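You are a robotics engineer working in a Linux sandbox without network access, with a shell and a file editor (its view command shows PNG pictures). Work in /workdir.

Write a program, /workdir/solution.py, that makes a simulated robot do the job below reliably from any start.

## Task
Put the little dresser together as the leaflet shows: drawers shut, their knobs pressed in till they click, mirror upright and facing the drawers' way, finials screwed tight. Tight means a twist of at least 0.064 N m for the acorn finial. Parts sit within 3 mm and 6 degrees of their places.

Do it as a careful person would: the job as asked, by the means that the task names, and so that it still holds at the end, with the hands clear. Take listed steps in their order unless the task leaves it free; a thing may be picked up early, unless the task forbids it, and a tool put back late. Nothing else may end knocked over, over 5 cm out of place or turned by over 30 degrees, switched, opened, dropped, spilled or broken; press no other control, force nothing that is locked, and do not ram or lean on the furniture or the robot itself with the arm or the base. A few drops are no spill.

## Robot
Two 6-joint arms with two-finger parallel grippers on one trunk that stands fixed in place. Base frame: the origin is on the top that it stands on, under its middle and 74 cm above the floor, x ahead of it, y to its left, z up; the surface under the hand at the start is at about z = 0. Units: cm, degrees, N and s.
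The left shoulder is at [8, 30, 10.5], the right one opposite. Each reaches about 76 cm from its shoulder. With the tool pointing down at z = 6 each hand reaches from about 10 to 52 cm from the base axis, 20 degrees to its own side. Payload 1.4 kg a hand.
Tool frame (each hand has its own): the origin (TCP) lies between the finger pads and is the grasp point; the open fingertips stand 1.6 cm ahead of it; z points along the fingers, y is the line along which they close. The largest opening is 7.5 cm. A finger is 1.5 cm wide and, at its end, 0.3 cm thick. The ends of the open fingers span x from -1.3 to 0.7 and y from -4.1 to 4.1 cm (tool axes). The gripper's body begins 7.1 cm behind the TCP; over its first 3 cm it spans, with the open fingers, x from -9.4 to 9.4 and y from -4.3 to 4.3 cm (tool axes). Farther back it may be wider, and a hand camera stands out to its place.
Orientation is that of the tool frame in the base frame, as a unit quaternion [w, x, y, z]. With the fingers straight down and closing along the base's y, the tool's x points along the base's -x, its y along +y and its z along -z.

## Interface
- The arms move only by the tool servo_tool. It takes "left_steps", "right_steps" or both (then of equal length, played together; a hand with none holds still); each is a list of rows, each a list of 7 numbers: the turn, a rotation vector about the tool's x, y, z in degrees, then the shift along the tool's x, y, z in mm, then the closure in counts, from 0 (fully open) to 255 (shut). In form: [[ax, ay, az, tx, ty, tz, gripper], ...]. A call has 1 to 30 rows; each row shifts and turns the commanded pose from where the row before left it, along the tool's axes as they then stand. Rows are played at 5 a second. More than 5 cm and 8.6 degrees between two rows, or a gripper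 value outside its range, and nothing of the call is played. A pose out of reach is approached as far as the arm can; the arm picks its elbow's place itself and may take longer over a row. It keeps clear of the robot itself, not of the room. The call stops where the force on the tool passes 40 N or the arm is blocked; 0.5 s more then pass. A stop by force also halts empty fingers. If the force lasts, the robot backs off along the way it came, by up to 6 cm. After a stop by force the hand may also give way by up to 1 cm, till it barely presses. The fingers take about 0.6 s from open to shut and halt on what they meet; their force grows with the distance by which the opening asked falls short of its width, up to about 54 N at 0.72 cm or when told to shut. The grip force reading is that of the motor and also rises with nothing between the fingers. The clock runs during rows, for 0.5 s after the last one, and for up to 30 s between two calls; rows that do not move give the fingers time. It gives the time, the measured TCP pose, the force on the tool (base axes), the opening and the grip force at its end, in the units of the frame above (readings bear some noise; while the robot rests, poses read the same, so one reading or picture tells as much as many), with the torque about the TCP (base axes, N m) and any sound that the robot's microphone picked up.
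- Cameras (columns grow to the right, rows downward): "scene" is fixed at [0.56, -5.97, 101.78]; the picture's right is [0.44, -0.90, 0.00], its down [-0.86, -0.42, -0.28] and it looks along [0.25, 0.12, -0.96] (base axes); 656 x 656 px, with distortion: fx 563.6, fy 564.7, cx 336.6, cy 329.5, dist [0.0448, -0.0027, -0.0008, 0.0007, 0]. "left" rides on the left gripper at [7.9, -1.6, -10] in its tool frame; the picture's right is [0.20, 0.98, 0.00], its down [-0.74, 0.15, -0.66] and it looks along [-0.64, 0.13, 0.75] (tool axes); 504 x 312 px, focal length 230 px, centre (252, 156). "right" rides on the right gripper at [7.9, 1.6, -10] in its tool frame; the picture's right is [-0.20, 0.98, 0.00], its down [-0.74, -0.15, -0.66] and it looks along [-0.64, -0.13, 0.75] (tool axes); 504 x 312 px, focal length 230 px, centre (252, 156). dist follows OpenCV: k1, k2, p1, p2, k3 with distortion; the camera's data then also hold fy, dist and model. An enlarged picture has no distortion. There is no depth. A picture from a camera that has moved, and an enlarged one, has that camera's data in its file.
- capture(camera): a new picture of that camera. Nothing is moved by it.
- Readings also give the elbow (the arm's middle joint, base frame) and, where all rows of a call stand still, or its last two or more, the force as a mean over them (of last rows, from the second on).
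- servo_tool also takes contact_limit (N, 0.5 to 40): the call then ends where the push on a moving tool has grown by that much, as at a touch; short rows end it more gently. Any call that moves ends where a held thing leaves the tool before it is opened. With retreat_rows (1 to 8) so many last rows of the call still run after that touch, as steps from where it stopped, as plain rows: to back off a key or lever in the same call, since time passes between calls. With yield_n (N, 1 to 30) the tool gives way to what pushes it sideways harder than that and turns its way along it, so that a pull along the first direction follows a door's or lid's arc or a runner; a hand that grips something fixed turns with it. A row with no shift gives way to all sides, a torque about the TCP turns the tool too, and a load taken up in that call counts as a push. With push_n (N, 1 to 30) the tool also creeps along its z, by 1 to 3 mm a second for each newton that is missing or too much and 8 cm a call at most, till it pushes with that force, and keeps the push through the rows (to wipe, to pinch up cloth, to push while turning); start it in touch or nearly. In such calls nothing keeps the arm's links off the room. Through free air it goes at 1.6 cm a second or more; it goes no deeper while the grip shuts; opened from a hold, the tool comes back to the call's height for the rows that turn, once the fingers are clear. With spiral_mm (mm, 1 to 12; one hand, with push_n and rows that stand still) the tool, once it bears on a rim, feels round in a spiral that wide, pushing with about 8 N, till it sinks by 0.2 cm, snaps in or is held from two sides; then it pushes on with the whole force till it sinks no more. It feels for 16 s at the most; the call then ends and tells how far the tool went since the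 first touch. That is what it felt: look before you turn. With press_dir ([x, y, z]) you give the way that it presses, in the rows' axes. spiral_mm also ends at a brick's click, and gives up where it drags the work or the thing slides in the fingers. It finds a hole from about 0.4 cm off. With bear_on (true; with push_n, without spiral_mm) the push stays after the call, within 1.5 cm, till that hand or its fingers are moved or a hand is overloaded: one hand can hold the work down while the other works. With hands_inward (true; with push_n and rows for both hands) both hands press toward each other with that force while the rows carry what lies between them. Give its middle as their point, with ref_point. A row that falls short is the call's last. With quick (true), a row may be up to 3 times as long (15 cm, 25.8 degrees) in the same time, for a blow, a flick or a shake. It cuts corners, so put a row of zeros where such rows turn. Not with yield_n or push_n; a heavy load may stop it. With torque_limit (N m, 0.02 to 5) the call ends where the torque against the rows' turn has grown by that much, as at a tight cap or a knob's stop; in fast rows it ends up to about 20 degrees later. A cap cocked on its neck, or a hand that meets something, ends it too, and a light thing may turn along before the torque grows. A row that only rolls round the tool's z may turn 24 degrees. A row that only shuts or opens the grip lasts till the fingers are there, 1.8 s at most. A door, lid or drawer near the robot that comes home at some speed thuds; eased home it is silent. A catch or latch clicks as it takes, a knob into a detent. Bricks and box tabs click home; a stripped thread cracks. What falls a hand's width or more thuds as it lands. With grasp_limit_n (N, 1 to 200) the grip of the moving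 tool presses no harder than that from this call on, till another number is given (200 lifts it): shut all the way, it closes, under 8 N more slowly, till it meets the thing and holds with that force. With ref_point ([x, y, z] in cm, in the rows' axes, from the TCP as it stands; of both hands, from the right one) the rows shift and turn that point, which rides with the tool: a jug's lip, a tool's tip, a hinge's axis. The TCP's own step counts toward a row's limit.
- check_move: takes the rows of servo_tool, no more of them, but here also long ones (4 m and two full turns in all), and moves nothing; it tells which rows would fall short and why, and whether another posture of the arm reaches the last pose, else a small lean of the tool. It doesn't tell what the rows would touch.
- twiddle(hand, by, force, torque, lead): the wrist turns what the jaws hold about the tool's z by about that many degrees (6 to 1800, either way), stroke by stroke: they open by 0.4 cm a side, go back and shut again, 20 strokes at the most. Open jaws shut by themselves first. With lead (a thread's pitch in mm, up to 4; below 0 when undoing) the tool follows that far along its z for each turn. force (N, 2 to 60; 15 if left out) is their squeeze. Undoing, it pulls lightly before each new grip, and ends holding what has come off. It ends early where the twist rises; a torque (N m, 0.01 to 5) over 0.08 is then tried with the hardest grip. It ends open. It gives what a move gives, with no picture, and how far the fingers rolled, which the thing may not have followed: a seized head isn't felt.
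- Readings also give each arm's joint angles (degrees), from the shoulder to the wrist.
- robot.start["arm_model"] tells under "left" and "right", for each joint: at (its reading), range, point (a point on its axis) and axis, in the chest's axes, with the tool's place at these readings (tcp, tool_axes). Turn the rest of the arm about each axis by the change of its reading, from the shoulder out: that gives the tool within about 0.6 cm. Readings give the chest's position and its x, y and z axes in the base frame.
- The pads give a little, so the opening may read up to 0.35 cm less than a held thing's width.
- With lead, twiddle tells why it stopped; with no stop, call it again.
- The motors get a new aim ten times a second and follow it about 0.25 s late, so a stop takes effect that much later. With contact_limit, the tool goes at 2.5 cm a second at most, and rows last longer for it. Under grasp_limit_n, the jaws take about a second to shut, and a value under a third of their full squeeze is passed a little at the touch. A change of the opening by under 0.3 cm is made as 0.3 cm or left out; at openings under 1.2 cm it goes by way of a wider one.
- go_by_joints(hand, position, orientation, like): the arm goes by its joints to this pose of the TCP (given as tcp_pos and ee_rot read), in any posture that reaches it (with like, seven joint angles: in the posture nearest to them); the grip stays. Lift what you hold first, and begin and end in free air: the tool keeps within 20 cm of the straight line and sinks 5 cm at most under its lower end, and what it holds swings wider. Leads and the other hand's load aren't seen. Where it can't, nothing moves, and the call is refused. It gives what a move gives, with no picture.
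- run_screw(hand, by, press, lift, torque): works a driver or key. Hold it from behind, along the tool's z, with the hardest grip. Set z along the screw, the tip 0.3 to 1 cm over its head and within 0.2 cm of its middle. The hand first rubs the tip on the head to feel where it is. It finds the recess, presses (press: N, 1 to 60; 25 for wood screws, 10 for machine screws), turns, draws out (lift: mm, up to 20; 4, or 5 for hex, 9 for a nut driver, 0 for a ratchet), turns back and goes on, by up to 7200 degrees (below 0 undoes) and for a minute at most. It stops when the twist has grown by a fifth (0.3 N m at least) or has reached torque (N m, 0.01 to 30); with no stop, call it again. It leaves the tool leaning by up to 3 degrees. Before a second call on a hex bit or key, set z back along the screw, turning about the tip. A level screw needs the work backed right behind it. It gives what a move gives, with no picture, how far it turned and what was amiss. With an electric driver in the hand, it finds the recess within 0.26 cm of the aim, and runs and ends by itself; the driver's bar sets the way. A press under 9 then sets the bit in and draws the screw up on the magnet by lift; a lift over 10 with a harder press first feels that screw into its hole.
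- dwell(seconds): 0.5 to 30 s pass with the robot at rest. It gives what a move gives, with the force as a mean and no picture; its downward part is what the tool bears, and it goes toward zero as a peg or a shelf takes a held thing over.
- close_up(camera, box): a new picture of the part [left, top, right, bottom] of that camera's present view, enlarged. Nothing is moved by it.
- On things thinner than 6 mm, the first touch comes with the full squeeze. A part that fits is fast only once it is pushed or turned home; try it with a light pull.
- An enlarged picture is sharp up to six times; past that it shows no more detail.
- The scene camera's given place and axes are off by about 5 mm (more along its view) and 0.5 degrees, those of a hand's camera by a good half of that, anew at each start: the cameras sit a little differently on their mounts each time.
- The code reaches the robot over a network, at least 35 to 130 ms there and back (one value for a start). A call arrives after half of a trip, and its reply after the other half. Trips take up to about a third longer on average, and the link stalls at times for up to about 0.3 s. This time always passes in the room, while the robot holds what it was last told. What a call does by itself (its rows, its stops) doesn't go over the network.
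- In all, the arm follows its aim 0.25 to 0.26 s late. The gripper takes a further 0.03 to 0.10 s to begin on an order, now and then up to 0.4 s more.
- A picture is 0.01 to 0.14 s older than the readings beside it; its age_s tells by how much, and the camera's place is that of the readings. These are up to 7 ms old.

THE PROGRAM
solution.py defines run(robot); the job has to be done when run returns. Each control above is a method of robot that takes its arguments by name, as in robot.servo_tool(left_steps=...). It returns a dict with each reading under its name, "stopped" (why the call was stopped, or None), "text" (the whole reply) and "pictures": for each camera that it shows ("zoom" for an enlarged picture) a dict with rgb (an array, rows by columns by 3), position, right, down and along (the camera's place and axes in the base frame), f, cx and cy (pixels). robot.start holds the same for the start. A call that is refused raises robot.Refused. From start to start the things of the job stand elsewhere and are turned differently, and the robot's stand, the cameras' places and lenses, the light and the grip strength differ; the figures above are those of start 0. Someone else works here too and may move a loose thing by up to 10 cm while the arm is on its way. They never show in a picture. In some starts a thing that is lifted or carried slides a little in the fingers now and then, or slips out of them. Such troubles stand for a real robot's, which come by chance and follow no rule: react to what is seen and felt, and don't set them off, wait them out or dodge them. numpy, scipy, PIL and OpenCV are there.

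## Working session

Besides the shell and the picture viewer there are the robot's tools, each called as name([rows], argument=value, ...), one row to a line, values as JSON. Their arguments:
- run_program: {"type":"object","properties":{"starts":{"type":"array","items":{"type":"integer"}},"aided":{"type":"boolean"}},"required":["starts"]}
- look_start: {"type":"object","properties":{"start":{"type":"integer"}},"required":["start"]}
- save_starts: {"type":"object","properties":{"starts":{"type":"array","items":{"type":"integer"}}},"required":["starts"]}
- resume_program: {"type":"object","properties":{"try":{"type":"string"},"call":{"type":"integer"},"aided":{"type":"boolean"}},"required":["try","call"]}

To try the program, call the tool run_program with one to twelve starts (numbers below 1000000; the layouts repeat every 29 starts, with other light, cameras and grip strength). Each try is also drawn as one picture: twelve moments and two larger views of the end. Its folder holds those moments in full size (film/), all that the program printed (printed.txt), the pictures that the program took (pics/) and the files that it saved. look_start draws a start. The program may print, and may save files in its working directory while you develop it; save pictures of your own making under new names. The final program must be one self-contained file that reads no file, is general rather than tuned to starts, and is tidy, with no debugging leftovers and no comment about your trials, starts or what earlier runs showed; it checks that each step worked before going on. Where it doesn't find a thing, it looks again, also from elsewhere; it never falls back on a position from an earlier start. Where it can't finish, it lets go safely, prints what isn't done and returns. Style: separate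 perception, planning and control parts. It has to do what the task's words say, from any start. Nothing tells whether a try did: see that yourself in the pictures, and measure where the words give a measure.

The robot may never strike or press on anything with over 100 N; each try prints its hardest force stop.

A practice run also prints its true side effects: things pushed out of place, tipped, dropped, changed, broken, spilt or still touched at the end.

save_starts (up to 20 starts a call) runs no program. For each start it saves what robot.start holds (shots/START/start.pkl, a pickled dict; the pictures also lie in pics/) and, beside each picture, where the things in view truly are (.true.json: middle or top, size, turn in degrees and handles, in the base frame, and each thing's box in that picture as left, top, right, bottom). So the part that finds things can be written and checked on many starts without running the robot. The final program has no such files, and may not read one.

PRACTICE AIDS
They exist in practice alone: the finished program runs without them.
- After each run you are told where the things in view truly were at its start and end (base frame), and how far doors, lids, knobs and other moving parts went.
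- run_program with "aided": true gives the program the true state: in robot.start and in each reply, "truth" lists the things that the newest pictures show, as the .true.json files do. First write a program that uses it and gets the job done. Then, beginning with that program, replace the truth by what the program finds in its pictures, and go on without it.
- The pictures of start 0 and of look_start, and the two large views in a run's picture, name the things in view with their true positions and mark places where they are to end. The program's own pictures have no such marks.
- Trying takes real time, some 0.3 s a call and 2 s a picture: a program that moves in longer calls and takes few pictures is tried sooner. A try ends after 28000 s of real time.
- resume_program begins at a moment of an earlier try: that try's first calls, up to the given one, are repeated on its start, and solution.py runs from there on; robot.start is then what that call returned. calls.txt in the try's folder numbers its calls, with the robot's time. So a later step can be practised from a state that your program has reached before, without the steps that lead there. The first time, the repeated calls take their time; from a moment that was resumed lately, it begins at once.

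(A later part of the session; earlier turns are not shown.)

```bash
cd /workdir && cat src/40_plan.py
```

```text
# ======================================================================================================
# Planning: kinematics, clearances and paths
# ======================================================================================================

DOWN = pose(axes=np.diag([-1.0, 1.0, -1.0]))
JOINTS = [0, 1, 3, 4, 5, 6]
SQUARE = np.array([0.0, 0.0, 90.0, 90.0, 90.0, 0.0])
JOINT_AXES = np.array([EZ, EY, EY, EY, EX, EZ])
OPEN = 7.5
FINGERTIP = np.array([-0.1, 0.0, 1.7])


def tool_at(position, heading, tilt=0.0):
    """Tool pose with the fingers down, then raised by tilt toward heading. The camera is on the other side."""
    return pose(position) @ turn(EZ, heading) @ turn(EY, -tilt) @ DOWN


class Kinematics:
    """One arm. Joint angles are counted from the square posture, about the axes JOINT_AXES."""

    def __init__(self, model, chest):
        at, points, axes = (np.array(model[key], float)[JOINTS] for key in ('at', 'point', 'axis'))
        motion, self.points, self.signs = np.eye(4), np.zeros((6, 3)), np.zeros(6)
        for i in range(6):
            self.points[i] = apply(motion, points[i]) + chest
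            self.signs[i] = np.sign(motion[:3, :3] @ axes[i] @ JOINT_AXES[i])
            motion = motion @ turn_about(points[i], axes[i], SQUARE[i] - at[i])
        self.points[:, 1] = self.points[0, 1]
        self.points[4, 0] = self.points[5, 0] = self.points[3, 0]
        self.tool = pose(apply(motion, model['tcp']) + chest) @ DOWN
        self.tool[1, 3] = self.points[0, 1]
        self.limits = np.sort((np.array(model['range'], float)[JOINTS] - SQUARE[:, None]) * self.signs[:, None], 1)

    def from_readings(self, angles):
        return (np.array(angles, float)[JOINTS] - SQUARE) * self.signs

    def links(self, joints):
        """For postures (n by 6), the motion of each link from the square posture (n by 6 by 4 by 4)."""
        joints = np.radians(np.atleast_2d(joints))
        steps = np.tile(np.eye(4), (len(joints), 6, 1, 1))
        for i, axis in enumerate(JOINT_AXES.argmax(1)):
            a, b = (axis + 1) % 3, (axis + 2) % 3
            steps[:, i, a, a] = steps[:, i, b, b] = np.cos(joints[:, i])
            steps[:, i, b, a], steps[:, i, a, b] = np.sin(joints[:, i]), -np.sin(joints[:, i])
            steps[:, i, :3, 3] = self.points[i] - steps[:, i, :3, :3] @ self.points[i]
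            if i:
                steps[:, i] = steps[:, i - 1] @ steps[:, i]
        return steps

    def forward(self, joints):
        tools = self.links(joints)[:, 5] @ self.tool
        return tools if np.ndim(joints) > 1 else tools[0]

    def jacobian(self, joints):
        """Shift (cm) and turn (radians) of the tool, in base axes, for each degree of each joint."""
        links = self.links(joints)[0]
        axes = np.einsum('iab,ib->ia', links[:, :3, :3], JOINT_AXES)
        points = np.einsum('iab,ib->ia', links[:, :3, :3], self.points) + links[:, :3, 3]
        return np.radians(np.c_[np.cross(axes, (links[5] @ self.tool)[:3, 3] - points), axes].T)

    def solve(self, tools):
        """The posture for each tool pose, whatever the joint limits; NaN where it is too far."""
        base, shoulder, elbow, pitch, wrist = self.points[:5]
        motion = np.asarray(tools) @ inverse(self.tool)
        centre = motion[..., :3, :3] @ wrist + motion[..., :3, 3] - base
        azimuth = np.arctan2(centre[..., 1], centre[..., 0])
        cos, sin = np.cos(azimuth)[..., None], np.sin(azimuth)[..., None]
        row_x = cos * motion[..., 0, :3] + sin * motion[..., 1, :3]
        row_y = cos * motion[..., 1, :3] - sin * motion[..., 0, :3]
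        slope = np.arctan2(row_x[..., 2], motion[..., 2, 2])
        drop = pitch[2] - wrist[2]
        out = np.hypot(centre[..., 0], centre[..., 1]) + drop * np.sin(slope) - (shoulder - base)[0]
        up = centre[..., 2] + drop * np.cos(slope) - (shoulder - base)[2]
        upper, fore = norm(elbow - shoulder), norm(pitch - elbow)
        bend = (out ** 2 + up ** 2 - upper ** 2 - fore ** 2) / (2 * upper * fore)
        bend = np.arccos(np.where(np.abs(bend) < 1, bend, np.nan))
        lean = np.arctan2(out, up) - np.arctan2(fore * np.sin(bend), upper + fore * np.cos(bend))
        bend = bend - np.arctan2((pitch - elbow)[0], (pitch - elbow)[2])
        return wrap(np.degrees(np.stack([azimuth, lean, bend, slope - lean - bend, -np.arcsin(np.clip(row_y[..., 2], -1, 1)),
                                         np.arctan2(row_y[..., 0], row_y[..., 1])], -1)))

    def nearest(self, tools, offset=0.0):
        """Postures within the joint limits for some tool poses. Where need be, the tool leans to keep its place."""
        tools = np.array(tools)
        for _ in range(4):
            wanted = self.solve(tools)
            joints = np.clip(wanted, self.limits[:, 0] + offset + 1.5, self.limits[:, 1] + offset - 1.5)
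            if not (np.abs(joints - wanted) > 0.1).any():
                break
            tools[:, :3, :3] = self.forward(joints)[:, :3, :3]
        return joints

    def slack(self, joints):
        """Degrees left to the nearest joint limit; below zero if the posture is impossible."""
        room = np.minimum(joints - self.limits[:, 0], self.limits[:, 1] - joints).min(-1)
        return np.where(np.isnan(room), -99.0, room)


def beads(start, end, count, radius):
    return np.c_[np.linspace(start, end, count), np.full(count, radius)]


def finger_beads(gap):
    """Spheres that fill both fingers, in the tool's frame."""
    rows = []
    for z, back, count, thick in ((1.45, -0.7, 4, 0.32), (0.9, -1.25, 4, 0.42), (0.3, -1.85, 5, 0.52), (-0.4, -2.5, 5, 0.64),
                                  (-1.2, -3.2, 5, 0.85), (-2.1, -4.1, 5, 1.2), (-3.2, -5.3, 5, 1.7), (-4.7, -8.2, 6, 2.3)):
        for side in (-1, 1):
            y = side * (gap + thick) / 2
            rows.append(beads((0.65 - thick / 2, y, z), (back + thick / 3, y, z), count, thick / 2))
    return np.vstack(rows)


def gripper_beads(gap, camera_y):
    """Spheres that fill the gripper's body and its camera, in the tool's frame."""
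    width = max(3.1, gap / 2 + 1.4)
    return np.vstack([beads((-0.5, y, -6.6), (-8.3, y, -6.6), 5, 1.45) for y in np.linspace(-width, width, 5)]
                     + [beads((-4.4, 0, -10), (-4.4, 0, -13), 2, 3.6), beads((-8.4, 0, -9.5), (-8.4, 0, -9.5), 1, 2.2),
                        beads((0, 0.3 * camera_y, -11.5), (6.5, camera_y, -11.2), 5, 1.1),
                        beads((8.7, 1.1 * camera_y, -10.9), (8.7, 1.1 * camera_y, -10.9), 1, 2.1)])


def moved_beads(frames, spheres):
    """Spheres (m by 4) carried by frames (n by 4 by 4), as n by m by 4."""
    result = np.empty((len(frames), len(spheres), 4))
    result[..., :3] = spheres[:, :3] @ frames[:, :3, :3].transpose(0, 2, 1) + frames[:, None, :3, 3]
    result[..., 3] = spheres[:, 3]
    return result


def bead_gaps(a, b):
    """Least gap between two sets of spheres, for each of n postures."""
    squares = np.sum(a[..., :3] ** 2, -1)[..., :, None] + np.sum(b[..., :3] ** 2, -1)[..., None, :]
    apart = np.sqrt(np.maximum(squares - 2 * a[..., :3] @ np.swapaxes(b[..., :3], -1, -2), 0))
    return ((apart - b[..., None, :, 3]).min(-1) - a[..., 3]).min(-1)


def box_gaps(spheres, obstacles, horizon=2.5):
    """Least gap between spheres (n by m by 4) and the obstacles, each a pose with boxes (k by low, high by 3)."""
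    centres, radii = np.ascontiguousarray(spheres[..., :3].reshape(-1, 3).T), spheres[..., 3].ravel()
    gaps, reach = np.full(len(radii), horizon), radii + horizon
    for frame, boxes in obstacles:
        local = frame[:3, :3].T @ centres - (frame[:3, 3] @ frame[:3, :3])[:, None]
        low, high = boxes[:, 0].T[..., None], boxes[:, 1].T[..., None]
        near = np.flatnonzero(np.maximum(low.min(1) - local, local - high.max(1)).max(0) < reach)
        if len(near):
            beyond = np.maximum(low - local[:, None, near], local[:, None, near] - high)
            apart = np.sqrt(np.sum(np.maximum(beyond, 0) ** 2, 0)) + np.minimum(beyond.max(0), 0)
            gaps[near] = np.minimum(gaps[near], apart.min(0) - radii[near])
    return gaps.reshape(spheres.shape[:2]).min(1)


class Body:
    """The room that one arm takes up."""

    def __init__(self, kinematics, camera_y):
        self.kinematics, self.camera_y = kinematics, camera_y
        base, shoulder, elbow, pitch, wrist = kinematics.points[:5]
        self.parts = [(0, np.vstack([beads(base - 3 * EZ, base, 2, 4.3), beads(shoulder, shoulder, 1, 4.8)])),
                      (1, beads(shoulder + 5 * EZ, elbow - 4 * EZ, 6, 3.7)),
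                      (2, np.vstack([beads(elbow, elbow + (3, 0, 5), 2, 5.2), beads(elbow + (8, 0, 6), pitch, 6, 3.8)])),
                      (3, np.vstack([beads(wrist + 4.5 * EX, wrist + 7.3 * EX, 2, 3.8), beads(wrist, pitch + (4, 0, -2), 2, 3.8)]))]

    def spheres(self, joints, gap):
        """Spheres of the arm, of the gripper's body and of the fingers, and the tool's poses."""
        links = self.kinematics.links(joints)
        tools = links[:, 5] @ self.kinematics.tool
        arm = np.concatenate([moved_beads(links[:, link], spheres) for link, spheres in self.parts], 1)
        return arm, moved_beads(tools, gripper_beads(gap, self.camera_y)), moved_beads(tools, finger_beads(gap)), tools


class Room:
    """What one arm has to keep clear of, for a given opening and load."""

    def __init__(self, body, obstacles, others, gap, load=None, touchable=()):
        self.body, self.obstacles, self.others, self.gap, self.load = body, obstacles, others, gap, load
        self.touchable = list(touchable)

    def clearance(self, joints):
        """Least gap for each posture. The arm and the gripper's body are asked for more than fingers and load."""
        joints = np.atleast_2d(joints)
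        slack = self.body.kinematics.slack(joints)
        result = np.minimum(slack, -1.0)
        valid = slack >= 0
        if valid.any():
            arm, gripper, fingers, tools = self.body.spheres(joints[valid], self.gap)
            if self.load is not None:
                fingers = np.concatenate([fingers, moved_beads(tools, self.load)], 1)
            hand, bulk = np.concatenate([gripper, fingers[:, ::3]], 1), np.concatenate([arm[:, 3:], gripper], 1)
            result[valid] = np.min([box_gaps(bulk, self.obstacles + self.touchable) - 0.3, box_gaps(fingers, self.obstacles),
                                    bead_gaps(hand, arm[:, :9]) + 0.3,
                                    bead_gaps(np.concatenate([arm, hand], 1), self.others) - 0.3], 0)
        return result

    def roughly(self, joints):
        """A quick upper limit to the clearance, from the far corners of the gripper alone."""
        corners = np.array([(0, 0, 1.3, 0.3), (8.7, self.body.camera_y, -10.9, 2.0), (-8.3, 0, -6.6, 1.4), (-4.4, 0, -19, 3.5)])
        spheres = moved_beads(self.body.kinematics.forward(joints), corners)
        return np.minimum(box_gaps(spheres, self.obstacles), bead_gaps(spheres, self.others[::2]))

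    def between(self, a, b, step=1.2):
        """Postures on the straight way through joint space, about a step (cm) apart."""
        count = int(np.abs(b - a) @ [0.8, 0.8, 0.6, 0.5, 0.35, 0.2] / step / 1.4) + 2
        return np.linspace(a, b, count)

    def passable(self, a, b, margin):
        postures = self.between(a, b)
        return all(len(part) == 0 or self.clearance(part).min() >= margin for part in (postures[3::6], postures))

    def path(self, start, goal, margin):
        """Postures that lead from start to goal by straight moves with a margin all round, or None."""
        lines = []
        for end in (start, goal):
            way_out = self.way_out(end, margin)
            if way_out is None:
                return None
            lines.append([end] + list(self._line(end, np.linspace(0, 1, int(norm(way_out) + 1.99))[1:, None] * way_out)))
        middle = self._search(lines[0][-1], lines[1][-1], margin - 0.05)
        return None if middle is None else lines[0][:-1] + middle + lines[1][-2::-1]

    def _line(self, joints, shifts):
        kinematics = self.body.kinematics
        tools = np.tile(kinematics.forward(joints), (len(shifts), 1, 1))
        tools[:, :3, 3] += shifts
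        return kinematics.nearest(tools)

    def way_out(self, joints, margin, least=0.0):
        """A short straight shift of the tool from a tight place to one with the margin, or None."""
        here = self.clearance(joints)[0]
        if here >= margin and not least:
            return np.zeros(3)
        back = -self.body.kinematics.forward(joints)[:3, 2]
        directions = [back, EZ, unit(back + EZ)] + [unit(EZ * up + flat(0, 0, 0, a)[:3, 0]) for up in (1, 0) for a in range(0, 360, 45)]
        lengths, best = np.arange(0.5, 9, 0.5), (np.inf, None)
        for index, direction in enumerate(directions):
            if index == 3 and best[0] < 8:
                break
            gaps = self.clearance(self._line(joints, lengths[:, None] * direction))
            free = (gaps >= margin) & (lengths >= least)
            if free.any():
                end = int(np.argmax(free))
                cost = np.sum(np.maximum(margin - gaps[:end], 0)) + 30 * max(0, min(here, 0.5) - gaps[:end + 1].min())
                if cost < best[0]:
                    best = cost, direction * lengths[end]
        return best[1]

    def _search(self, start, goal, margin):
        if self.passable(start, goal, margin):
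            return [start, goal]
        detours = [[self._line(end, [rise * EZ])[0] for end in (start, goal)] for rise in (4, 8, 12, 17)]
        detours += [[end + share * np.array([0, -14, -12, -10, 0, 0]) for end in (start, goal)] for share in (0.5, 1.0)]
        for first, second in detours + list(itertools.product(*zip(*detours[1::2]))):
            way = [start, first, second, goal]
            if self.clearance([first, second]).min() >= margin and all(self.passable(a, b, margin) for a, b in zip(way, way[1:])):
                return self._shortened(way, margin)
        random = np.random.default_rng(0)
        low = np.minimum(start, goal) - [25, 30, 30, 35, 25, 30]
        high = np.maximum(start, goal) + [25, 15, 15, 10, 25, 30]
        trees = [[[start]], [[goal]]]
        for count in range(300):
            grown, other = trees[count % 2], trees[1 - count % 2]
            aim = random.uniform(low, high)
            branch = min(grown, key=lambda way: norm(way[-1] - aim))
            postures = self.between(branch[-1], aim)[1:]
            blocked = np.flatnonzero(self.clearance(postures) < margin + 0.1)
            reached = blocked[0] - 2 if len(blocked) else len(postures) - 1
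            if reached < 0:
                continue
            grown.append(branch + [postures[reached]])
            partner = min(other, key=lambda way: norm(way[-1] - postures[reached]))
            if self.passable(postures[reached], partner[-1], margin):
                way = grown[-1] + partner[::-1]
                return self._shortened(way[::-1] if count % 2 else way, margin)
        return None

    def _shortened(self, way, margin):
        result, index = [way[0]], 0
        while index < len(way) - 1:
            index = next(k for k in range(len(way) - 1, index, -1) if k == index + 1 or self.passable(way[index], way[k], margin))
            result.append(way[index])
        return result


def paced(kinematics, way, pace):
    """Postures, one for each row, along a way through joint space; they slow down at its corners and its ends."""
    steps = np.diff(way, axis=0)
    ways = unit(steps)
    corners = [0] + [i + 1 for i in range(len(steps) - 1) if ways[i] @ ways[i + 1] < 0.85] + [len(steps)]
    rows = []
    for first, last in zip(corners, corners[1:]):
        dense = np.vstack([way[first]] + [np.linspace(way[i], way[i + 1], 4)[1:] for i in range(first, last)])
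        tools = kinematics.forward(dense)
        cosines = (np.einsum('nab,nab->n', tools[1:, :3, :3], tools[:-1, :3, :3]) - 1) / 2
        lengths = np.max([np.linalg.norm(np.diff(tools[:, :3, 3], axis=0), axis=1) / 3.2,
                          np.degrees(np.arccos(np.clip(cosines, -1, 1))) / 6.0, np.abs(np.diff(dense, axis=0)).max(1) / 6.0], 0)
        total = np.r_[0, np.cumsum(lengths + 1e-9)]
        times = np.linspace(0, 1, int(total[-1] / pace) + 3)[1:]
        marks = total[-1] * (0.3 * times + 0.7 * times ** 2 * (3 - 2 * times))
        rows += list(np.column_stack([np.interp(marks, total, column) for column in dense.T]))
    return np.array(rows)
```

```bash
cd /workdir && cat src/45_planner.py
```

```text
REST = np.array([0.0, -28.0, 22.0, -24.0, 0.0, 0.0])

# The table, the camera's mast and the arms' foot plates in the base frame; what stands behind the board in its frame.
FURNITURE = np.array([((-30, -90, -9), (110, 90, 0)), ((-9, -6, 0), (6, 6, 12)), ((-30, -4, 12), (2, 4, 90)),
                      ((-1, 20, 0), (13, 40, 1)), ((-1, -40, 0), (13, -20, 1)), ((-30, 58, 0), (110, 90, 90))], float)
BACKDROP = np.array([((-50, 15.8, 0), (-10, 40, 11.5))]
                    + [((-12, 15.8 + step, 0), (48, 40, 2.67 * (step + 1))) for step in range(10)], float)


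class Choice:
    """A hand, a grip, and the part's poses when it is taken and when it is let go."""

    def __init__(self, score, hand, grip, start, end):
        self.score, self.hand, self.grip, self.start, self.end = score, hand, grip, start, end


class Planner:
    """Chooses grips, viewpoints and routes among the things on the bench."""

    SPARE = 1.4

    def __init__(self, bench):
        self.bench, self.hands = bench, bench.link.hands

    def obstacles(self, without=()):
        bench, held = self.bench, [hand.load for hand in self.hands]
        found = [(np.eye(4), FURNITURE), (bench.board.pose, BACKDROP)]
        if not bench.chest.known:
            found.append((bench.board.pose, np.array([((-18, -17, 0), (18, 15, 9.5))], float)))
        return found + [(part.pose, part.kind.boxes) for part in bench.known() if part not in without and part not in held]

    def room(self, hand, gap=None, without=(), touchable=(), alone=False):
        """The room for a hand as it is now. With alone, it is empty and the other arm is taken to be out of the way."""
        others = hand.other.body.parts[0][1] if alone else hand.other.bulk()
        load = None if alone or not hand.load else np.c_[apply(hand.load.local, hand.load.kind.beads[:, :3]), hand.load.kind.beads[:, 3]]
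        return Room(hand.body, self.obstacles(tuple(without) + tuple(touchable)), others, hand.gap if gap is None else gap,
                    load, [(part.pose, part.kind.boxes) for part in touchable])

    def rate(self, hand, part, grips, frames, present=False):
        """How well each grip suits each of some poses of the part; below zero, not at all. Present, it lies there now."""
        tools = np.array(frames)[None] @ np.array([grip.tool for grip in grips])[:, None]
        joints = hand.kinematics.solve(tools)
        slack = hand.kinematics.slack(joints - hand.offset)
        widths = np.broadcast_to(np.array([grip.width for grip in grips])[:, None], slack.shape)
        scores = np.full(slack.shape, -99.0)
        for width in np.unique(widths):
            chosen = (widths == width) & (slack > 3) & (tools[..., 2, 2] < 0.1)
            if chosen.any():
                room = self.room(hand, width + self.SPARE, alone=True, without=[part] * (not present or part.kind.turned))
                gaps = room.clearance(joints[chosen])
                scores[chosen] = np.where(gaps > 0.05, 1 + np.minimum(gaps, 0.6) + np.minimum(slack[chosen], 15) / 30, -99)
        return scores - part.kind.turned * tools[..., 2, 1] ** 2 - 0.15 * (1 + tools[..., 2, 2])

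    @staticmethod
    def spun(part, frame, lying):
        """The poses that are as good as a given one. A turned part that lies is taken from its sides."""
        if not part.kind.turned:
            return [frame]
        if not lying or abs(frame[2, 2]) > 0.9:
            return [frame @ turn(EZ, spin) for spin in range(0, 360, 15)]
        level = np.degrees(np.arctan2(frame[2, 1], frame[2, 0]))
        return [frame @ turn(EZ, level + half + lean) for half in (0, 180) for lean in (0, -15, 15, -30, 30)]

    def choose(self, part, ends, hands, start=None, setting_down=False, liking=None):
        """The best way to take a part from where it lies, or from a start, through other poses with one grip; or None."""
        best = None
        for hand in hands:
            starts = self.spun(part, part.pose if start is None else start, True)
            taking = self.rate(hand, part, part.kind.grips, starts, start is None)
            grips = [grip for grip, scores in zip(part.kind.grips, taking) if scores.max() > 0]
            taking = taking[taking.max(1) > 0]
            if not grips:
                continue
            variants = [self.spun(part, end, setting_down) for end in ends]
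            total = np.min([self.rate(hand, part, grips, frames) for frames in variants], 0)
            for index, variant in zip(*np.nonzero(total > 0)):
                grip, end = grips[index], variants[-1][variant]
                score = total[index, variant] + taking[index].max() - grip.cost + (liking(end @ grip.tool) if liking else 0)
                if best is None or score > best.score:
                    best = Choice(score, hand, grip, starts[taking[index].argmax()], end)
        return best

    def station(self, part, ends, hands):
        """How to move a part to a place from which one of some hands can bring it to its ends; or None."""
        bench, best = self.bench, (0, None)
        others = [(other.pose, other.kind.boxes) for other in bench.known() if other not in (part, bench.board)]
        places = [bench.board.pose @ home for kind, home, *_ in KIT if kind is part.kind]
        for place in places:
            if box_gaps(moved_beads(place[None], part.kind.beads), others)[0] < 0.5 or distance(place, part.pose)[0] < 1:
                continue
            second = self.choose(part, ends, hands, start=place)
            first = second and self.choose(part, [shift(z=3) @ place, place], self.hands, setting_down=True)
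            if first and min(first.score, second.score) > best[0]:
                best = min(first.score, second.score), first
        return best[1]

    def vantage(self, hand, points, spheres=np.zeros((0, 4)), **wishes):
        """A posture, clear of some spheres, from which a hand's camera sees some points; or None."""
        target, kinematics = np.mean(points, 0), hand.kinematics
        bearing = np.degrees(np.arctan2(*(target - kinematics.points[0])[1::-1]))
        turns = np.array([turn(EZ, bearing + heading) @ turn(EX, lean) @ tool_at((0, 0, 0), 0, tilt)
                          for heading in range(-120, 121, 15) for lean in (-30, 0, 30) for tilt in range(-30, 61, 15)])
        spots = apply(hand.camera.local, [far * unit((right, down, 1)) for far in (18, 22, 27, 34)
                                          for right in (-0.5, 0, 0.5) for down in (-0.38, -0.15)])
        tools = np.repeat(turns, len(spots), 0)
        tools[:, :3, 3] = target - np.einsum('nab,mb->nma', turns[:, :3, :3], spots).reshape(-1, 3)
        joints = np.vstack([hand.posture, kinematics.solve(tools)])
        moves = np.abs(joints - hand.posture).max(1)
        return self._best_view(hand, self.room(hand), joints, 0.15 * (moves < 0.1) - moves / 300, points, spheres, **wishes)

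    def brace(self, hand, seat, spheres):
        """A posture in which a hand's shut fingers bear on the chest's top behind a seat, and its camera sees that seat."""
        chest = self.bench.chest
        line = apply(inverse(chest.pose), seat.entry)[0]
        spots = [(line + aside, y, CHEST_TOP) for aside in (0, -2.5, 2.5, -5, 5) for y in (-3.5, -1.5, 0.3, 4.0)
                 if abs(line + aside) < (10 if y < -1 else 6)]
        turns = [turn(EZ, heading) @ turn(EX, lean) @ tool_at((0, 0, 0), 0, tilt) for heading in range(0, 360, 15)
                 for lean in (-20, -10, 0, 10, 20) for tilt in (-20, -10, 0, 10, 20)]
        tools = np.array([chest.pose @ pose(spot) @ turned @ pose(-FINGERTIP) for spot in spots for turned in turns])
        joints = hand.kinematics.solve(tools)
        scores = -0.15 * np.repeat(np.abs(np.array(spots)[:, 0] - line), len(turns)) - 4 * (1 + tools[:, 2, 2])
        scores[hand.kinematics.slack(joints - hand.offset) < 9] = np.nan
        room = self.room(hand, 0.0, touchable=[chest])
        return self._best_view(hand, room, joints, scores, seat.landmarks(), spheres, toward=seat.way_in, blind=2.0)

    def _best_view(self, hand, room, joints, scores, points, spheres, across=None, toward=None, blind=9.0):
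        """Of some postures with their scores, the free one with the best view of some points.

        The view is better near, at right angles to across and along toward. Blind is the cost of none at all."""
        points, kinematics = np.asarray(points), hand.kinematics
        room.others = np.vstack([room.others, spheres])
        usable = (kinematics.slack(joints) > 3) & (np.abs(joints[:, 0]) < 100) & (joints[:, 1] > -35) & np.isfinite(scores)
        usable[usable] = room.roughly(joints[usable]) > 1.8
        joints, scores = joints[usable], scores[usable]
        tools = kinematics.forward(joints)
        cameras = tools @ hand.camera.local
        rays = points.mean(0) - cameras[:, :3, 3]
        far, rays = np.linalg.norm(rays, axis=1), unit(rays)
        local = np.einsum('nab,na->nb', cameras[:, :3, :3], rays)
        outside = (np.abs(local[:, 0]) > 0.75 * local[:, 2]) | (np.abs(local[:, 1] + 0.2 * local[:, 2]) > 0.33 * local[:, 2])
        scores = scores - far / 14 - blind * outside
        scores += (0 if across is None else -1.5 * (rays @ unit(across)) ** 2) + (0 if toward is None else 1.5 * rays @ unit(toward))
        order, best = np.argsort(-scores)[:1500], (-np.inf, None)
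        screens, fingers = np.vstack([*hand.other.spheres(), spheres]), finger_beads(room.gap)
        for batch in np.array_split(order, len(order) // 80 + 1):
            if len(batch) and scores[batch[0]] > best[0]:
                for index in batch[room.clearance(joints[batch]) > 1.6][::2]:
                    if scores[index] > best[0]:
                        hiding = np.vstack([screens, moved_beads(tools[index, None], fingers)[0]])
                        best = max(best, (scores[index] + 2.5 * (self._seen(cameras[index, :3, 3], points, hiding) - 1), index))
        return None if best[1] is None else joints[best[1]]

    def _seen(self, eye, points, screens):
        """The share of the points that nothing hides from an eye."""
        far, rays = np.linalg.norm(points - eye, axis=1), unit(points - eye)
        standing = [part for part in self.bench.known() if part not in [hand.load for hand in self.hands]]
        return np.mean(np.minimum(cast(standing, eye, rays)[0] + 0.5, screened(screens, eye, rays)) > far)

    def chest_route(self):
        """Poses that lead the chest, clear of the kit, to where both arms can work on it; none if it is there."""
        bench, board = self.bench, self.bench.board.pose
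        local = inverse(board) @ bench.chest.pose
        now = np.r_[local[:2, 3], yaw_of(local)]
        ahead = float(np.clip(apply(inverse(board), (34, board[1, 3], 0))[1], -3, 5))
        outline = np.array([(x, y, 1.5, 0) for x in np.linspace(-11.4, 11.4, 17) for y in np.linspace(-5.7, 5.7, 9)
                            if abs(x) > 11 or abs(y) > 5.5])
        obstacles = [(part.pose, part.kind.boxes) for part in bench.known() if part is not bench.chest]
        small = [(part.pose, part.kind.boxes) for part in bench.finials if part.known]

        def frames(states):
            return np.array([board @ flat(x, y, BOARD_TOP, yaw) for x, y, yaw in states])

        def leg(a, b):
            return list(np.linspace(a, b, int(max(norm(b[:2] - a[:2]) / 0.7, abs(b[2] - a[2]) / 4)) + 2)[1:])

        def cramped(states):
            return 10 * np.sum(1.2 - box_gaps(moved_beads(frames(states), outline), obstacles, 1.2))

        def unhandy(state):
            return 0.3 * abs(state[0]) + cramped([state]) + 4 - box_gaps(moved_beads(frames([state]), outline), small)[0]

        goal = min((np.array([x, ahead, 0.0]) for x in (0, -1, -2, -3)), key=unhandy)
        if abs(now[2]) < 6 and abs(now[0] - goal[0]) < 2 and abs(now[1] - goal[1]) < 2 and unhandy(now) < unhandy(goal) + 1.5:
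            return []
        routes = []
        for yaw in {0.0, 360.0 * np.sign(now[2]) * (abs(now[2]) > 140)}:
            for x, y in itertools.product((-3, -1.5, 0, 1.5), (-3, 0, 3)):
                for share in (0.0, 0.4):
                    marks = [now, np.r_[x, y, now[2] + share * (yaw - now[2]) / 2], np.r_[x, y, yaw - share * (yaw - now[2]) / 2],
                             np.r_[goal[:2], yaw]]
                    routes.append(sum((leg(a, b) for a, b in zip(marks, marks[1:])), []))
            routes.append(leg(now, np.r_[goal[:2], yaw]))
        return list(frames(min(routes, key=lambda states: len(states) + 2 * cramped(states[::2]))))

    def drag(self, route):
        """The hand and grip that can lead the chest farthest along a route, with the poses that it reaches."""
        chest, best = self.bench.chest, (0, None)
        grips = [grip for grip in chest.kind.grips if grip.tool[2, 2] < -0.999 and grip.tool[2, 3] > 9.3]
        for hand, grip in itertools.product(self.hands, grips):
            joints = hand.kinematics.solve(np.array([chest.pose] + route) @ grip.tool)
            gaps = self.room(hand, grip.width + self.SPARE, without=[chest], alone=True).clearance(joints)
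            slack = hand.kinematics.slack(joints - hand.offset)
            count = int(np.argmin(np.r_[(gaps > 1.0) & (slack > 5), False])) - 1
            score = count + min(gaps[:count + 1].min(initial=9), 3) / 6 + min(slack[:count + 1].min(initial=40), 40) / 80
            if count > 0 and score > best[0]:
                best = score, Choice(score, hand, grip, chest.pose, route[:count])
        return best[1]
```

```bash
cd /workdir && cat src/50_control.py
```

```text
# ======================================================================================================
# Control: moving soft arms exactly
# ======================================================================================================

STIFFNESS = np.radians([80.0, 80.0, 80.0, 10.0, 10.0, 10.0])


class Trouble(Exception):
    """A step did not work."""


class Offsets:
    """How far the true joint angles lie from their readings, for a state of posture, travel and push (3 by 6).

    A Gaussian process: one share is steady, one changes with the posture, one with travel and one with the push."""

    STEADY, BENDING, PLAY, GIVE = np.array([1.3, 1.3, 1.3, 1.3, 1.3, 2.0]), 0.55, 0.18, 0.07

    def __init__(self):
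        self.samples, self.rest = [], np.zeros(6)

    def _kernel(self, a, b):
        apart = a[:, None] - b[None]
        near = np.exp(-0.5 * np.sum((apart[:, :, 0] / (35, 30, 30, 35, 35, 70)) ** 2, 2))
        values = self.STEADY ** 2 + self.BENDING ** 2 * near[..., None] + self.PLAY ** 2 * np.exp(-np.abs(apart[:, :, 1]) / 1.5)
        values += self.GIVE ** 2 * a[:, None, 2] * b[None, :, 2] * np.exp(-np.abs(apart[:, :, 2]) / 6)
        return np.einsum('abi,ij->aibj', values, np.eye(6)).reshape(6 * len(a), 6 * len(b))

    def predict(self, state):
        mean, prior = self.rest - self.GIVE * state[2], self._kernel(state[None], state[None])
        if not self.samples:
            return mean, prior
        chosen = self.samples[-3:] + sorted(self.samples[:-3], key=lambda sample: norm(sample[0][::2] - state[::2]))[:12]
        states, information = np.array([s[0] for s in chosen]), block_diag(*[s[1] for s in chosen])
        cross = self._kernel(states, state[None])
        gain = np.linalg.solve((np.eye(len(information)) + information @ self._kernel(states, states)).T, cross).T
        return mean + gain @ np.concatenate([s[2] for s in chosen]), prior - gain @ information @ cross

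    def learn(self, state, before, after):
        """Keeps what a picture added, given the mean and covariance before and after it."""
        (mean, cov), (new_mean, new_cov) = before, after
        information = np.linalg.inv(new_cov) - np.linalg.inv(cov)
        pull = np.linalg.solve(new_cov, new_mean) - np.linalg.solve(cov, mean) + information @ (self.GIVE * state[2])
        fading = np.linalg.inv(np.eye(6) + information * 0.03 ** 2)
        information, pull = fading @ information, fading @ pull
        if self.samples and norm(self.samples[-1][0] - state) < 0.3:
            _, earlier, earlier_pull = self.samples.pop()
            information, pull = information + earlier, pull + earlier_pull
        self.samples.append((state, information, pull))
        self.rest = np.zeros(6)
        self.rest = new_mean - self.predict(state)[0]


class Leads:
    """How far a command has to run ahead of each joint: its sag, and its friction in the way that it moves."""

    def __init__(self):
        self.values = np.c_[np.zeros(6), (0.4, 0.75, 0.9, 1.0, 0.8, 0.85)]
        self.cov = np.tile(np.diag([0.5 ** 2, 0.2 ** 2]), (6, 1, 1))

    @property
    def friction(self):
        return self.values[:, 1]

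    def lead(self, ways):
        return self.values[:, 0] + self.friction * ways

    def unsettle(self, degrees):
        self.cov[:, 0, 0] += degrees ** 2

    def learn(self, joint, way, lead):
        row = np.array([1.0, way])
        gain = self.cov[joint] @ row / (row @ self.cov[joint] @ row + 0.15 ** 2)
        self.values[joint] += gain * np.clip(lead - row @ self.values[joint], -1.5, 1.5)
        self.cov[joint] -= np.outer(gain, row @ self.cov[joint]) - np.diag([0.05 ** 2, 0.02 ** 2])


class Link:
    """The robot's calls. Every reply brings both hands up to date."""

    def __init__(self, robot):
        self.robot, self.sounds = robot, []
        self.left, self.right = self.hands = [Hand(self, side, robot.start) for side in ('left', 'right')]

    def call(self, name, **arguments):
        try:
            reply = getattr(self.robot, name)(**arguments)
        except self.robot.Refused as refusal:
            raise Trouble(f'{name} was refused: {refusal}') from refusal
        for hand in self.hands:
            hand.read(reply)
        self.sounds += [word for word in ('click', 'thud', 'crack') if word in str(reply.get('text', '')).lower()]
        return reply

    def picture(self, camera, box=None):
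        if box is None:
            return self.call('capture', camera=camera)['pictures'][camera]
        return self.call('close_up', camera=camera, box=[float(side) for side in box])['pictures']['zoom']

    def play(self, commands, **options):
        """Plays lists of commanded postures, one for each hand that moves."""
        rows = {hand: hand.rows(postures) for hand, postures in commands.items()}
        count = max(len(steps) for steps in rows.values())
        for hand, steps in rows.items():
            steps += [[0.0] * 6 + [hand.closure]] * (count - len(steps))
        for start in range(0, count, 30):
            reply = self.call('servo_tool', **{hand.side + '_steps': steps[start:start + 30] for hand, steps in rows.items()},
                              **options)
            if reply.get('stopped'):
                for hand in rows:
                    hand.command = hand.kinematics.forward(hand.joints)
                    hand.leads.unsettle(2.0)
                raise Trouble('a move was stopped: ' + str(reply['stopped']))


class Hand:
    """One arm. Postures and poses that it is given are true ones; it allows for its offsets, sag and friction."""

    def __init__(self, link, side, start):
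        self.link, self.side = link, side
        self.kinematics = Kinematics(start['arm_model'][side], np.array(start['chest position']))
        self.offsets, self.leads, self.travel, self.closure = Offsets(), Leads(), np.zeros(6), 0
        self.joints = self.kinematics.from_readings(start[side + '_joint angles'])
        self.node, self.gap, self.load = Node(side + ' hand'), None, None
        self.command, self.bracing = self.kinematics.forward(self.joints), None
        self.read(start)
        self.camera = Node(side + ' camera', inverse(self.command) @ camera_pose(start['pictures'][side]), parent=self.node)
        self.camera.doubt(0.2, 0.3)
        self.body = Body(self.kinematics, self.camera.local[1, 3])

    @property
    def other(self):
        return self.link.right if self is self.link.left else self.link.left

    @property
    def pose(self):
        return self.node.pose

    @property
    def posture(self):
        return self.joints + self.offset

    def read(self, reply):
        if self.side + '_joint angles' not in reply:
            return
        joints = self.kinematics.from_readings(reply[self.side + '_joint angles'])
        gap = float(reply[self.side + '_finger_gap'])
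        if gap != self.gap:
            self.gap, self.node.shape = gap, finger_shape(gap)
        self.travel = self.travel + np.abs(joints - self.joints)
        self.joints = joints
        self._locate()

    @property
    def push(self):
        """By how much each joint's command leads beyond what friction explains."""
        lead = np.nan_to_num(self.kinematics.solve(self.command) - self.joints - self.leads.lead(0))
        return lead - np.clip(lead, -self.leads.friction, self.leads.friction)

    @property
    def state(self):
        return np.array([self.joints, self.travel, self.push])

    def _locate(self):
        self.offset, self.offset_cov = self.offsets.predict(self.state)
        self.node.local = self.kinematics.forward(self.posture)
        jacobian = self._tool_jacobian()
        self.node.cov = jacobian @ self.offset_cov @ jacobian.T

    def _tool_jacobian(self):
        axes = self.pose[:3, :3].T
        return block_diag(axes, axes) @ self.kinematics.jacobian(self.posture)

    def learn(self, cov):
        """Takes in the pose that a fit has given the hand's node."""
        back = np.linalg.inv(self._tool_jacobian())
        after = self.offset + back @ difference(self.kinematics.forward(self.posture), self.pose), back @ cov @ back.T
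        self.offsets.learn(self.state, (self.offset, self.offset_cov), after)
        self._locate()

    def reach(self, tool):
        """The posture for a pose of the tool, or the nearest that the joints allow."""
        return self.kinematics.nearest([tool], self.offset)[0]

    def spheres(self):
        """The arm with the gripper's body, and the fingers."""
        arm, gripper, fingers, _ = self.body.spheres(self.posture[None], self.gap)
        return np.vstack([arm[0], gripper[0]]), fingers[0]

    def bulk(self):
        """Spheres that fill all of it, with its load."""
        arm, fingers = self.spheres()
        load = moved_beads(self.load.pose[None], self.load.kind.beads)[0, ::3] if self.load else np.zeros((0, 4))
        return np.vstack([arm, fingers[::2], load])

    def rows(self, postures):
        """Rows of servo_tool that lead the commanded pose through the postures."""
        rows = []
        limits = self.kinematics.limits
        for goal in self.kinematics.forward(np.clip(np.atleast_2d(postures), limits[:, 0] + 0.3, limits[:, 1] - 0.3)):
            cm, degrees = distance(self.command, goal)
            start, count = self.command, int(max(cm / 4.8, degrees / 8.4)) + 1
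            for index in range(count):
                reached = blend(start, goal, (index + 1) / count)
                step = difference(self.command, reached)
                rows.append([float(value) for value in np.r_[np.degrees(step[3:]), 10 * step[:3]]] + [self.closure])
                self.command = reached
        return rows

    def bending(self, force, point=None):
        """The lead of each joint that makes the tool press with a force (N, base axes) at a point."""
        arm = np.zeros(3) if point is None else point - self.pose[:3, 3]
        return np.degrees(self.kinematics.jacobian(self.posture).T @ np.r_[force, np.cross(arm, force)]) / 100 / STIFFNESS

    def commands(self, postures):
        """Commands that make the joints pass through true postures, and the way that each joint moves."""
        shares = np.linspace(0, 1, len(postures))[:, None]
        moved = np.abs(np.diff(np.vstack([self.posture, postures]), axis=0)).sum(0)
        final = self.offsets.predict(np.array([postures[-1] - self.offset, self.travel + moved, self.push]))[0]
        aims = postures - self.offset - shares * (final - self.offset)
        padded = np.vstack([self.joints, aims, aims[-1]])
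        ways = np.clip((padded[2:] - padded[:-2]) / 0.02, -1, 1) * (moved > 0.1)
        ways[-1] = ways[max(len(ways) - 2, 0)]
        staying = np.clip(self.kinematics.solve(self.command), *(self.joints + self.leads.lead(way) for way in (-0.6, 0.6)))
        return np.where(moved > 0.1, aims + self.leads.lead(ways), staying), ways

    def follow(self, way, pace=1.0, free=True):
        """Goes along a list of postures. A move through free air also teaches the leads."""
        postures = paced(self.kinematics, np.vstack([self.posture, way]), pace)
        commands, ways = self.commands(postures)
        start, wanted = self.joints, postures[-1] - self.posture
        self.link.play({self: np.vstack([commands, commands[-1]])})
        if free and np.abs(self.push).max() > 0.9:
            self._aim_anew()
        if free:
            self.leads.unsettle(min(0.4, 0.1 + 0.01 * norm(self.joints - start)))
            steady = np.all(ways[-4:] * ways[-1] > 0.5, 0) & (np.abs(wanted) > 0.1)
            for joint in np.flatnonzero(steady):
                self.leads.learn(joint, np.sign(ways[-1, joint]), commands[-1, joint] - self.joints[joint])

    def _aim_anew(self):
        """Gives the command as a whole pose, for the robot may have changed it on the way."""
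        orientation = np.roll(Rotation.from_matrix(self.command[:3, :3]).as_quat(), 1)
        self.link.call('go_by_joints', hand=self.side, position=self.command[:3, 3].tolist(), orientation=orientation.tolist())
        if np.abs(self.push).max() > 2.5:
            self.relax()
            raise Trouble(f'something holds the {self.side} arm back')

    def line(self, *tools):
        """Postures along straight lines through tool poses."""
        line = [self.pose]
        for tool in tools:
            cm, degrees = distance(line[-1], tool)
            line += [blend(line[-1], tool, share) for share in np.linspace(0, 1, int(max(cm, degrees / 4)) + 2)[1:]]
        way = self.kinematics.nearest(line[1:], self.offset)
        if not np.isfinite(way).all() or distance(self.kinematics.forward(way[-1]), tools[-1])[0] > 1.5:
            raise Trouble('a pose is out of reach')
        return way

    def glide(self, *tools, pace=0.25, free=True):
        self.follow(self.line(*tools), pace, free)

    def settle(self, tool, point=None, tolerance=0.08, tries=4):
        """Glides to a pose, and again while a point that rides with the tool (base frame, as it will lie) is off."""
        local = np.zeros(3) if point is None else apply(inverse(tool), point)
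        for _ in range(tries):
            if norm(apply(self.pose, local) - apply(tool, local)) < tolerance and distance(self.pose, tool)[1] < 1.2:
                break
            self.glide(tool)

    def pressing(self, tool, force, point, sway=0.0, rows=8, since=0.0):
        """Commands that go to a pose while a force at a point grows from the share since. Sway circles it sideways."""
        shares = np.linspace(0, 1, rows + 1)[1:]
        across = unit(np.cross(force, (0.8, 0.1, 0.6)))
        angles, radii = np.arange(rows) * np.radians(55), sway * np.minimum(np.minimum(3 * shares, 6 * (1 - shares)), 1)
        circle = radii[:, None] * (np.outer(np.cos(angles), across) + np.outer(np.sin(angles), np.cross(unit(force), across)))
        tools = [pose(aside) @ blend(self.pose, tool, min(2 * share, 1)) for aside, share in zip(circle, shares)]
        return self.commands(self.kinematics.solve(tools))[0] + np.outer(since + (1 - since) * shares, self.bending(force, point))

    def press(self, *arguments, **options):
        commands = self.pressing(*arguments, **options)
        self.link.play({self: np.vstack([commands, commands[-1]])})

    def easing(self):
        """Commands that take the push off every joint."""
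        now, slack = self.kinematics.solve(self.command), self.joints + self.leads.lead(0)
        return np.linspace(now, slack, int(np.abs(slack - now).max() / 2.5) + 3)[1:]

    def relax(self):
        self.link.play({self: self.easing()})

    def set_gap(self, gap, force=None):
        """Opens or shuts the fingers, pressing no harder than force."""
        self.closure = int(np.clip(round((1 - (gap + 0.04) / OPEN) * 255), 0, 255)) if gap > 0 else 255
        options = {} if force is None else {'grasp_limit_n': force}
        self.link.play({self: [self.kinematics.solve(self.command)] * 2}, **options)
```

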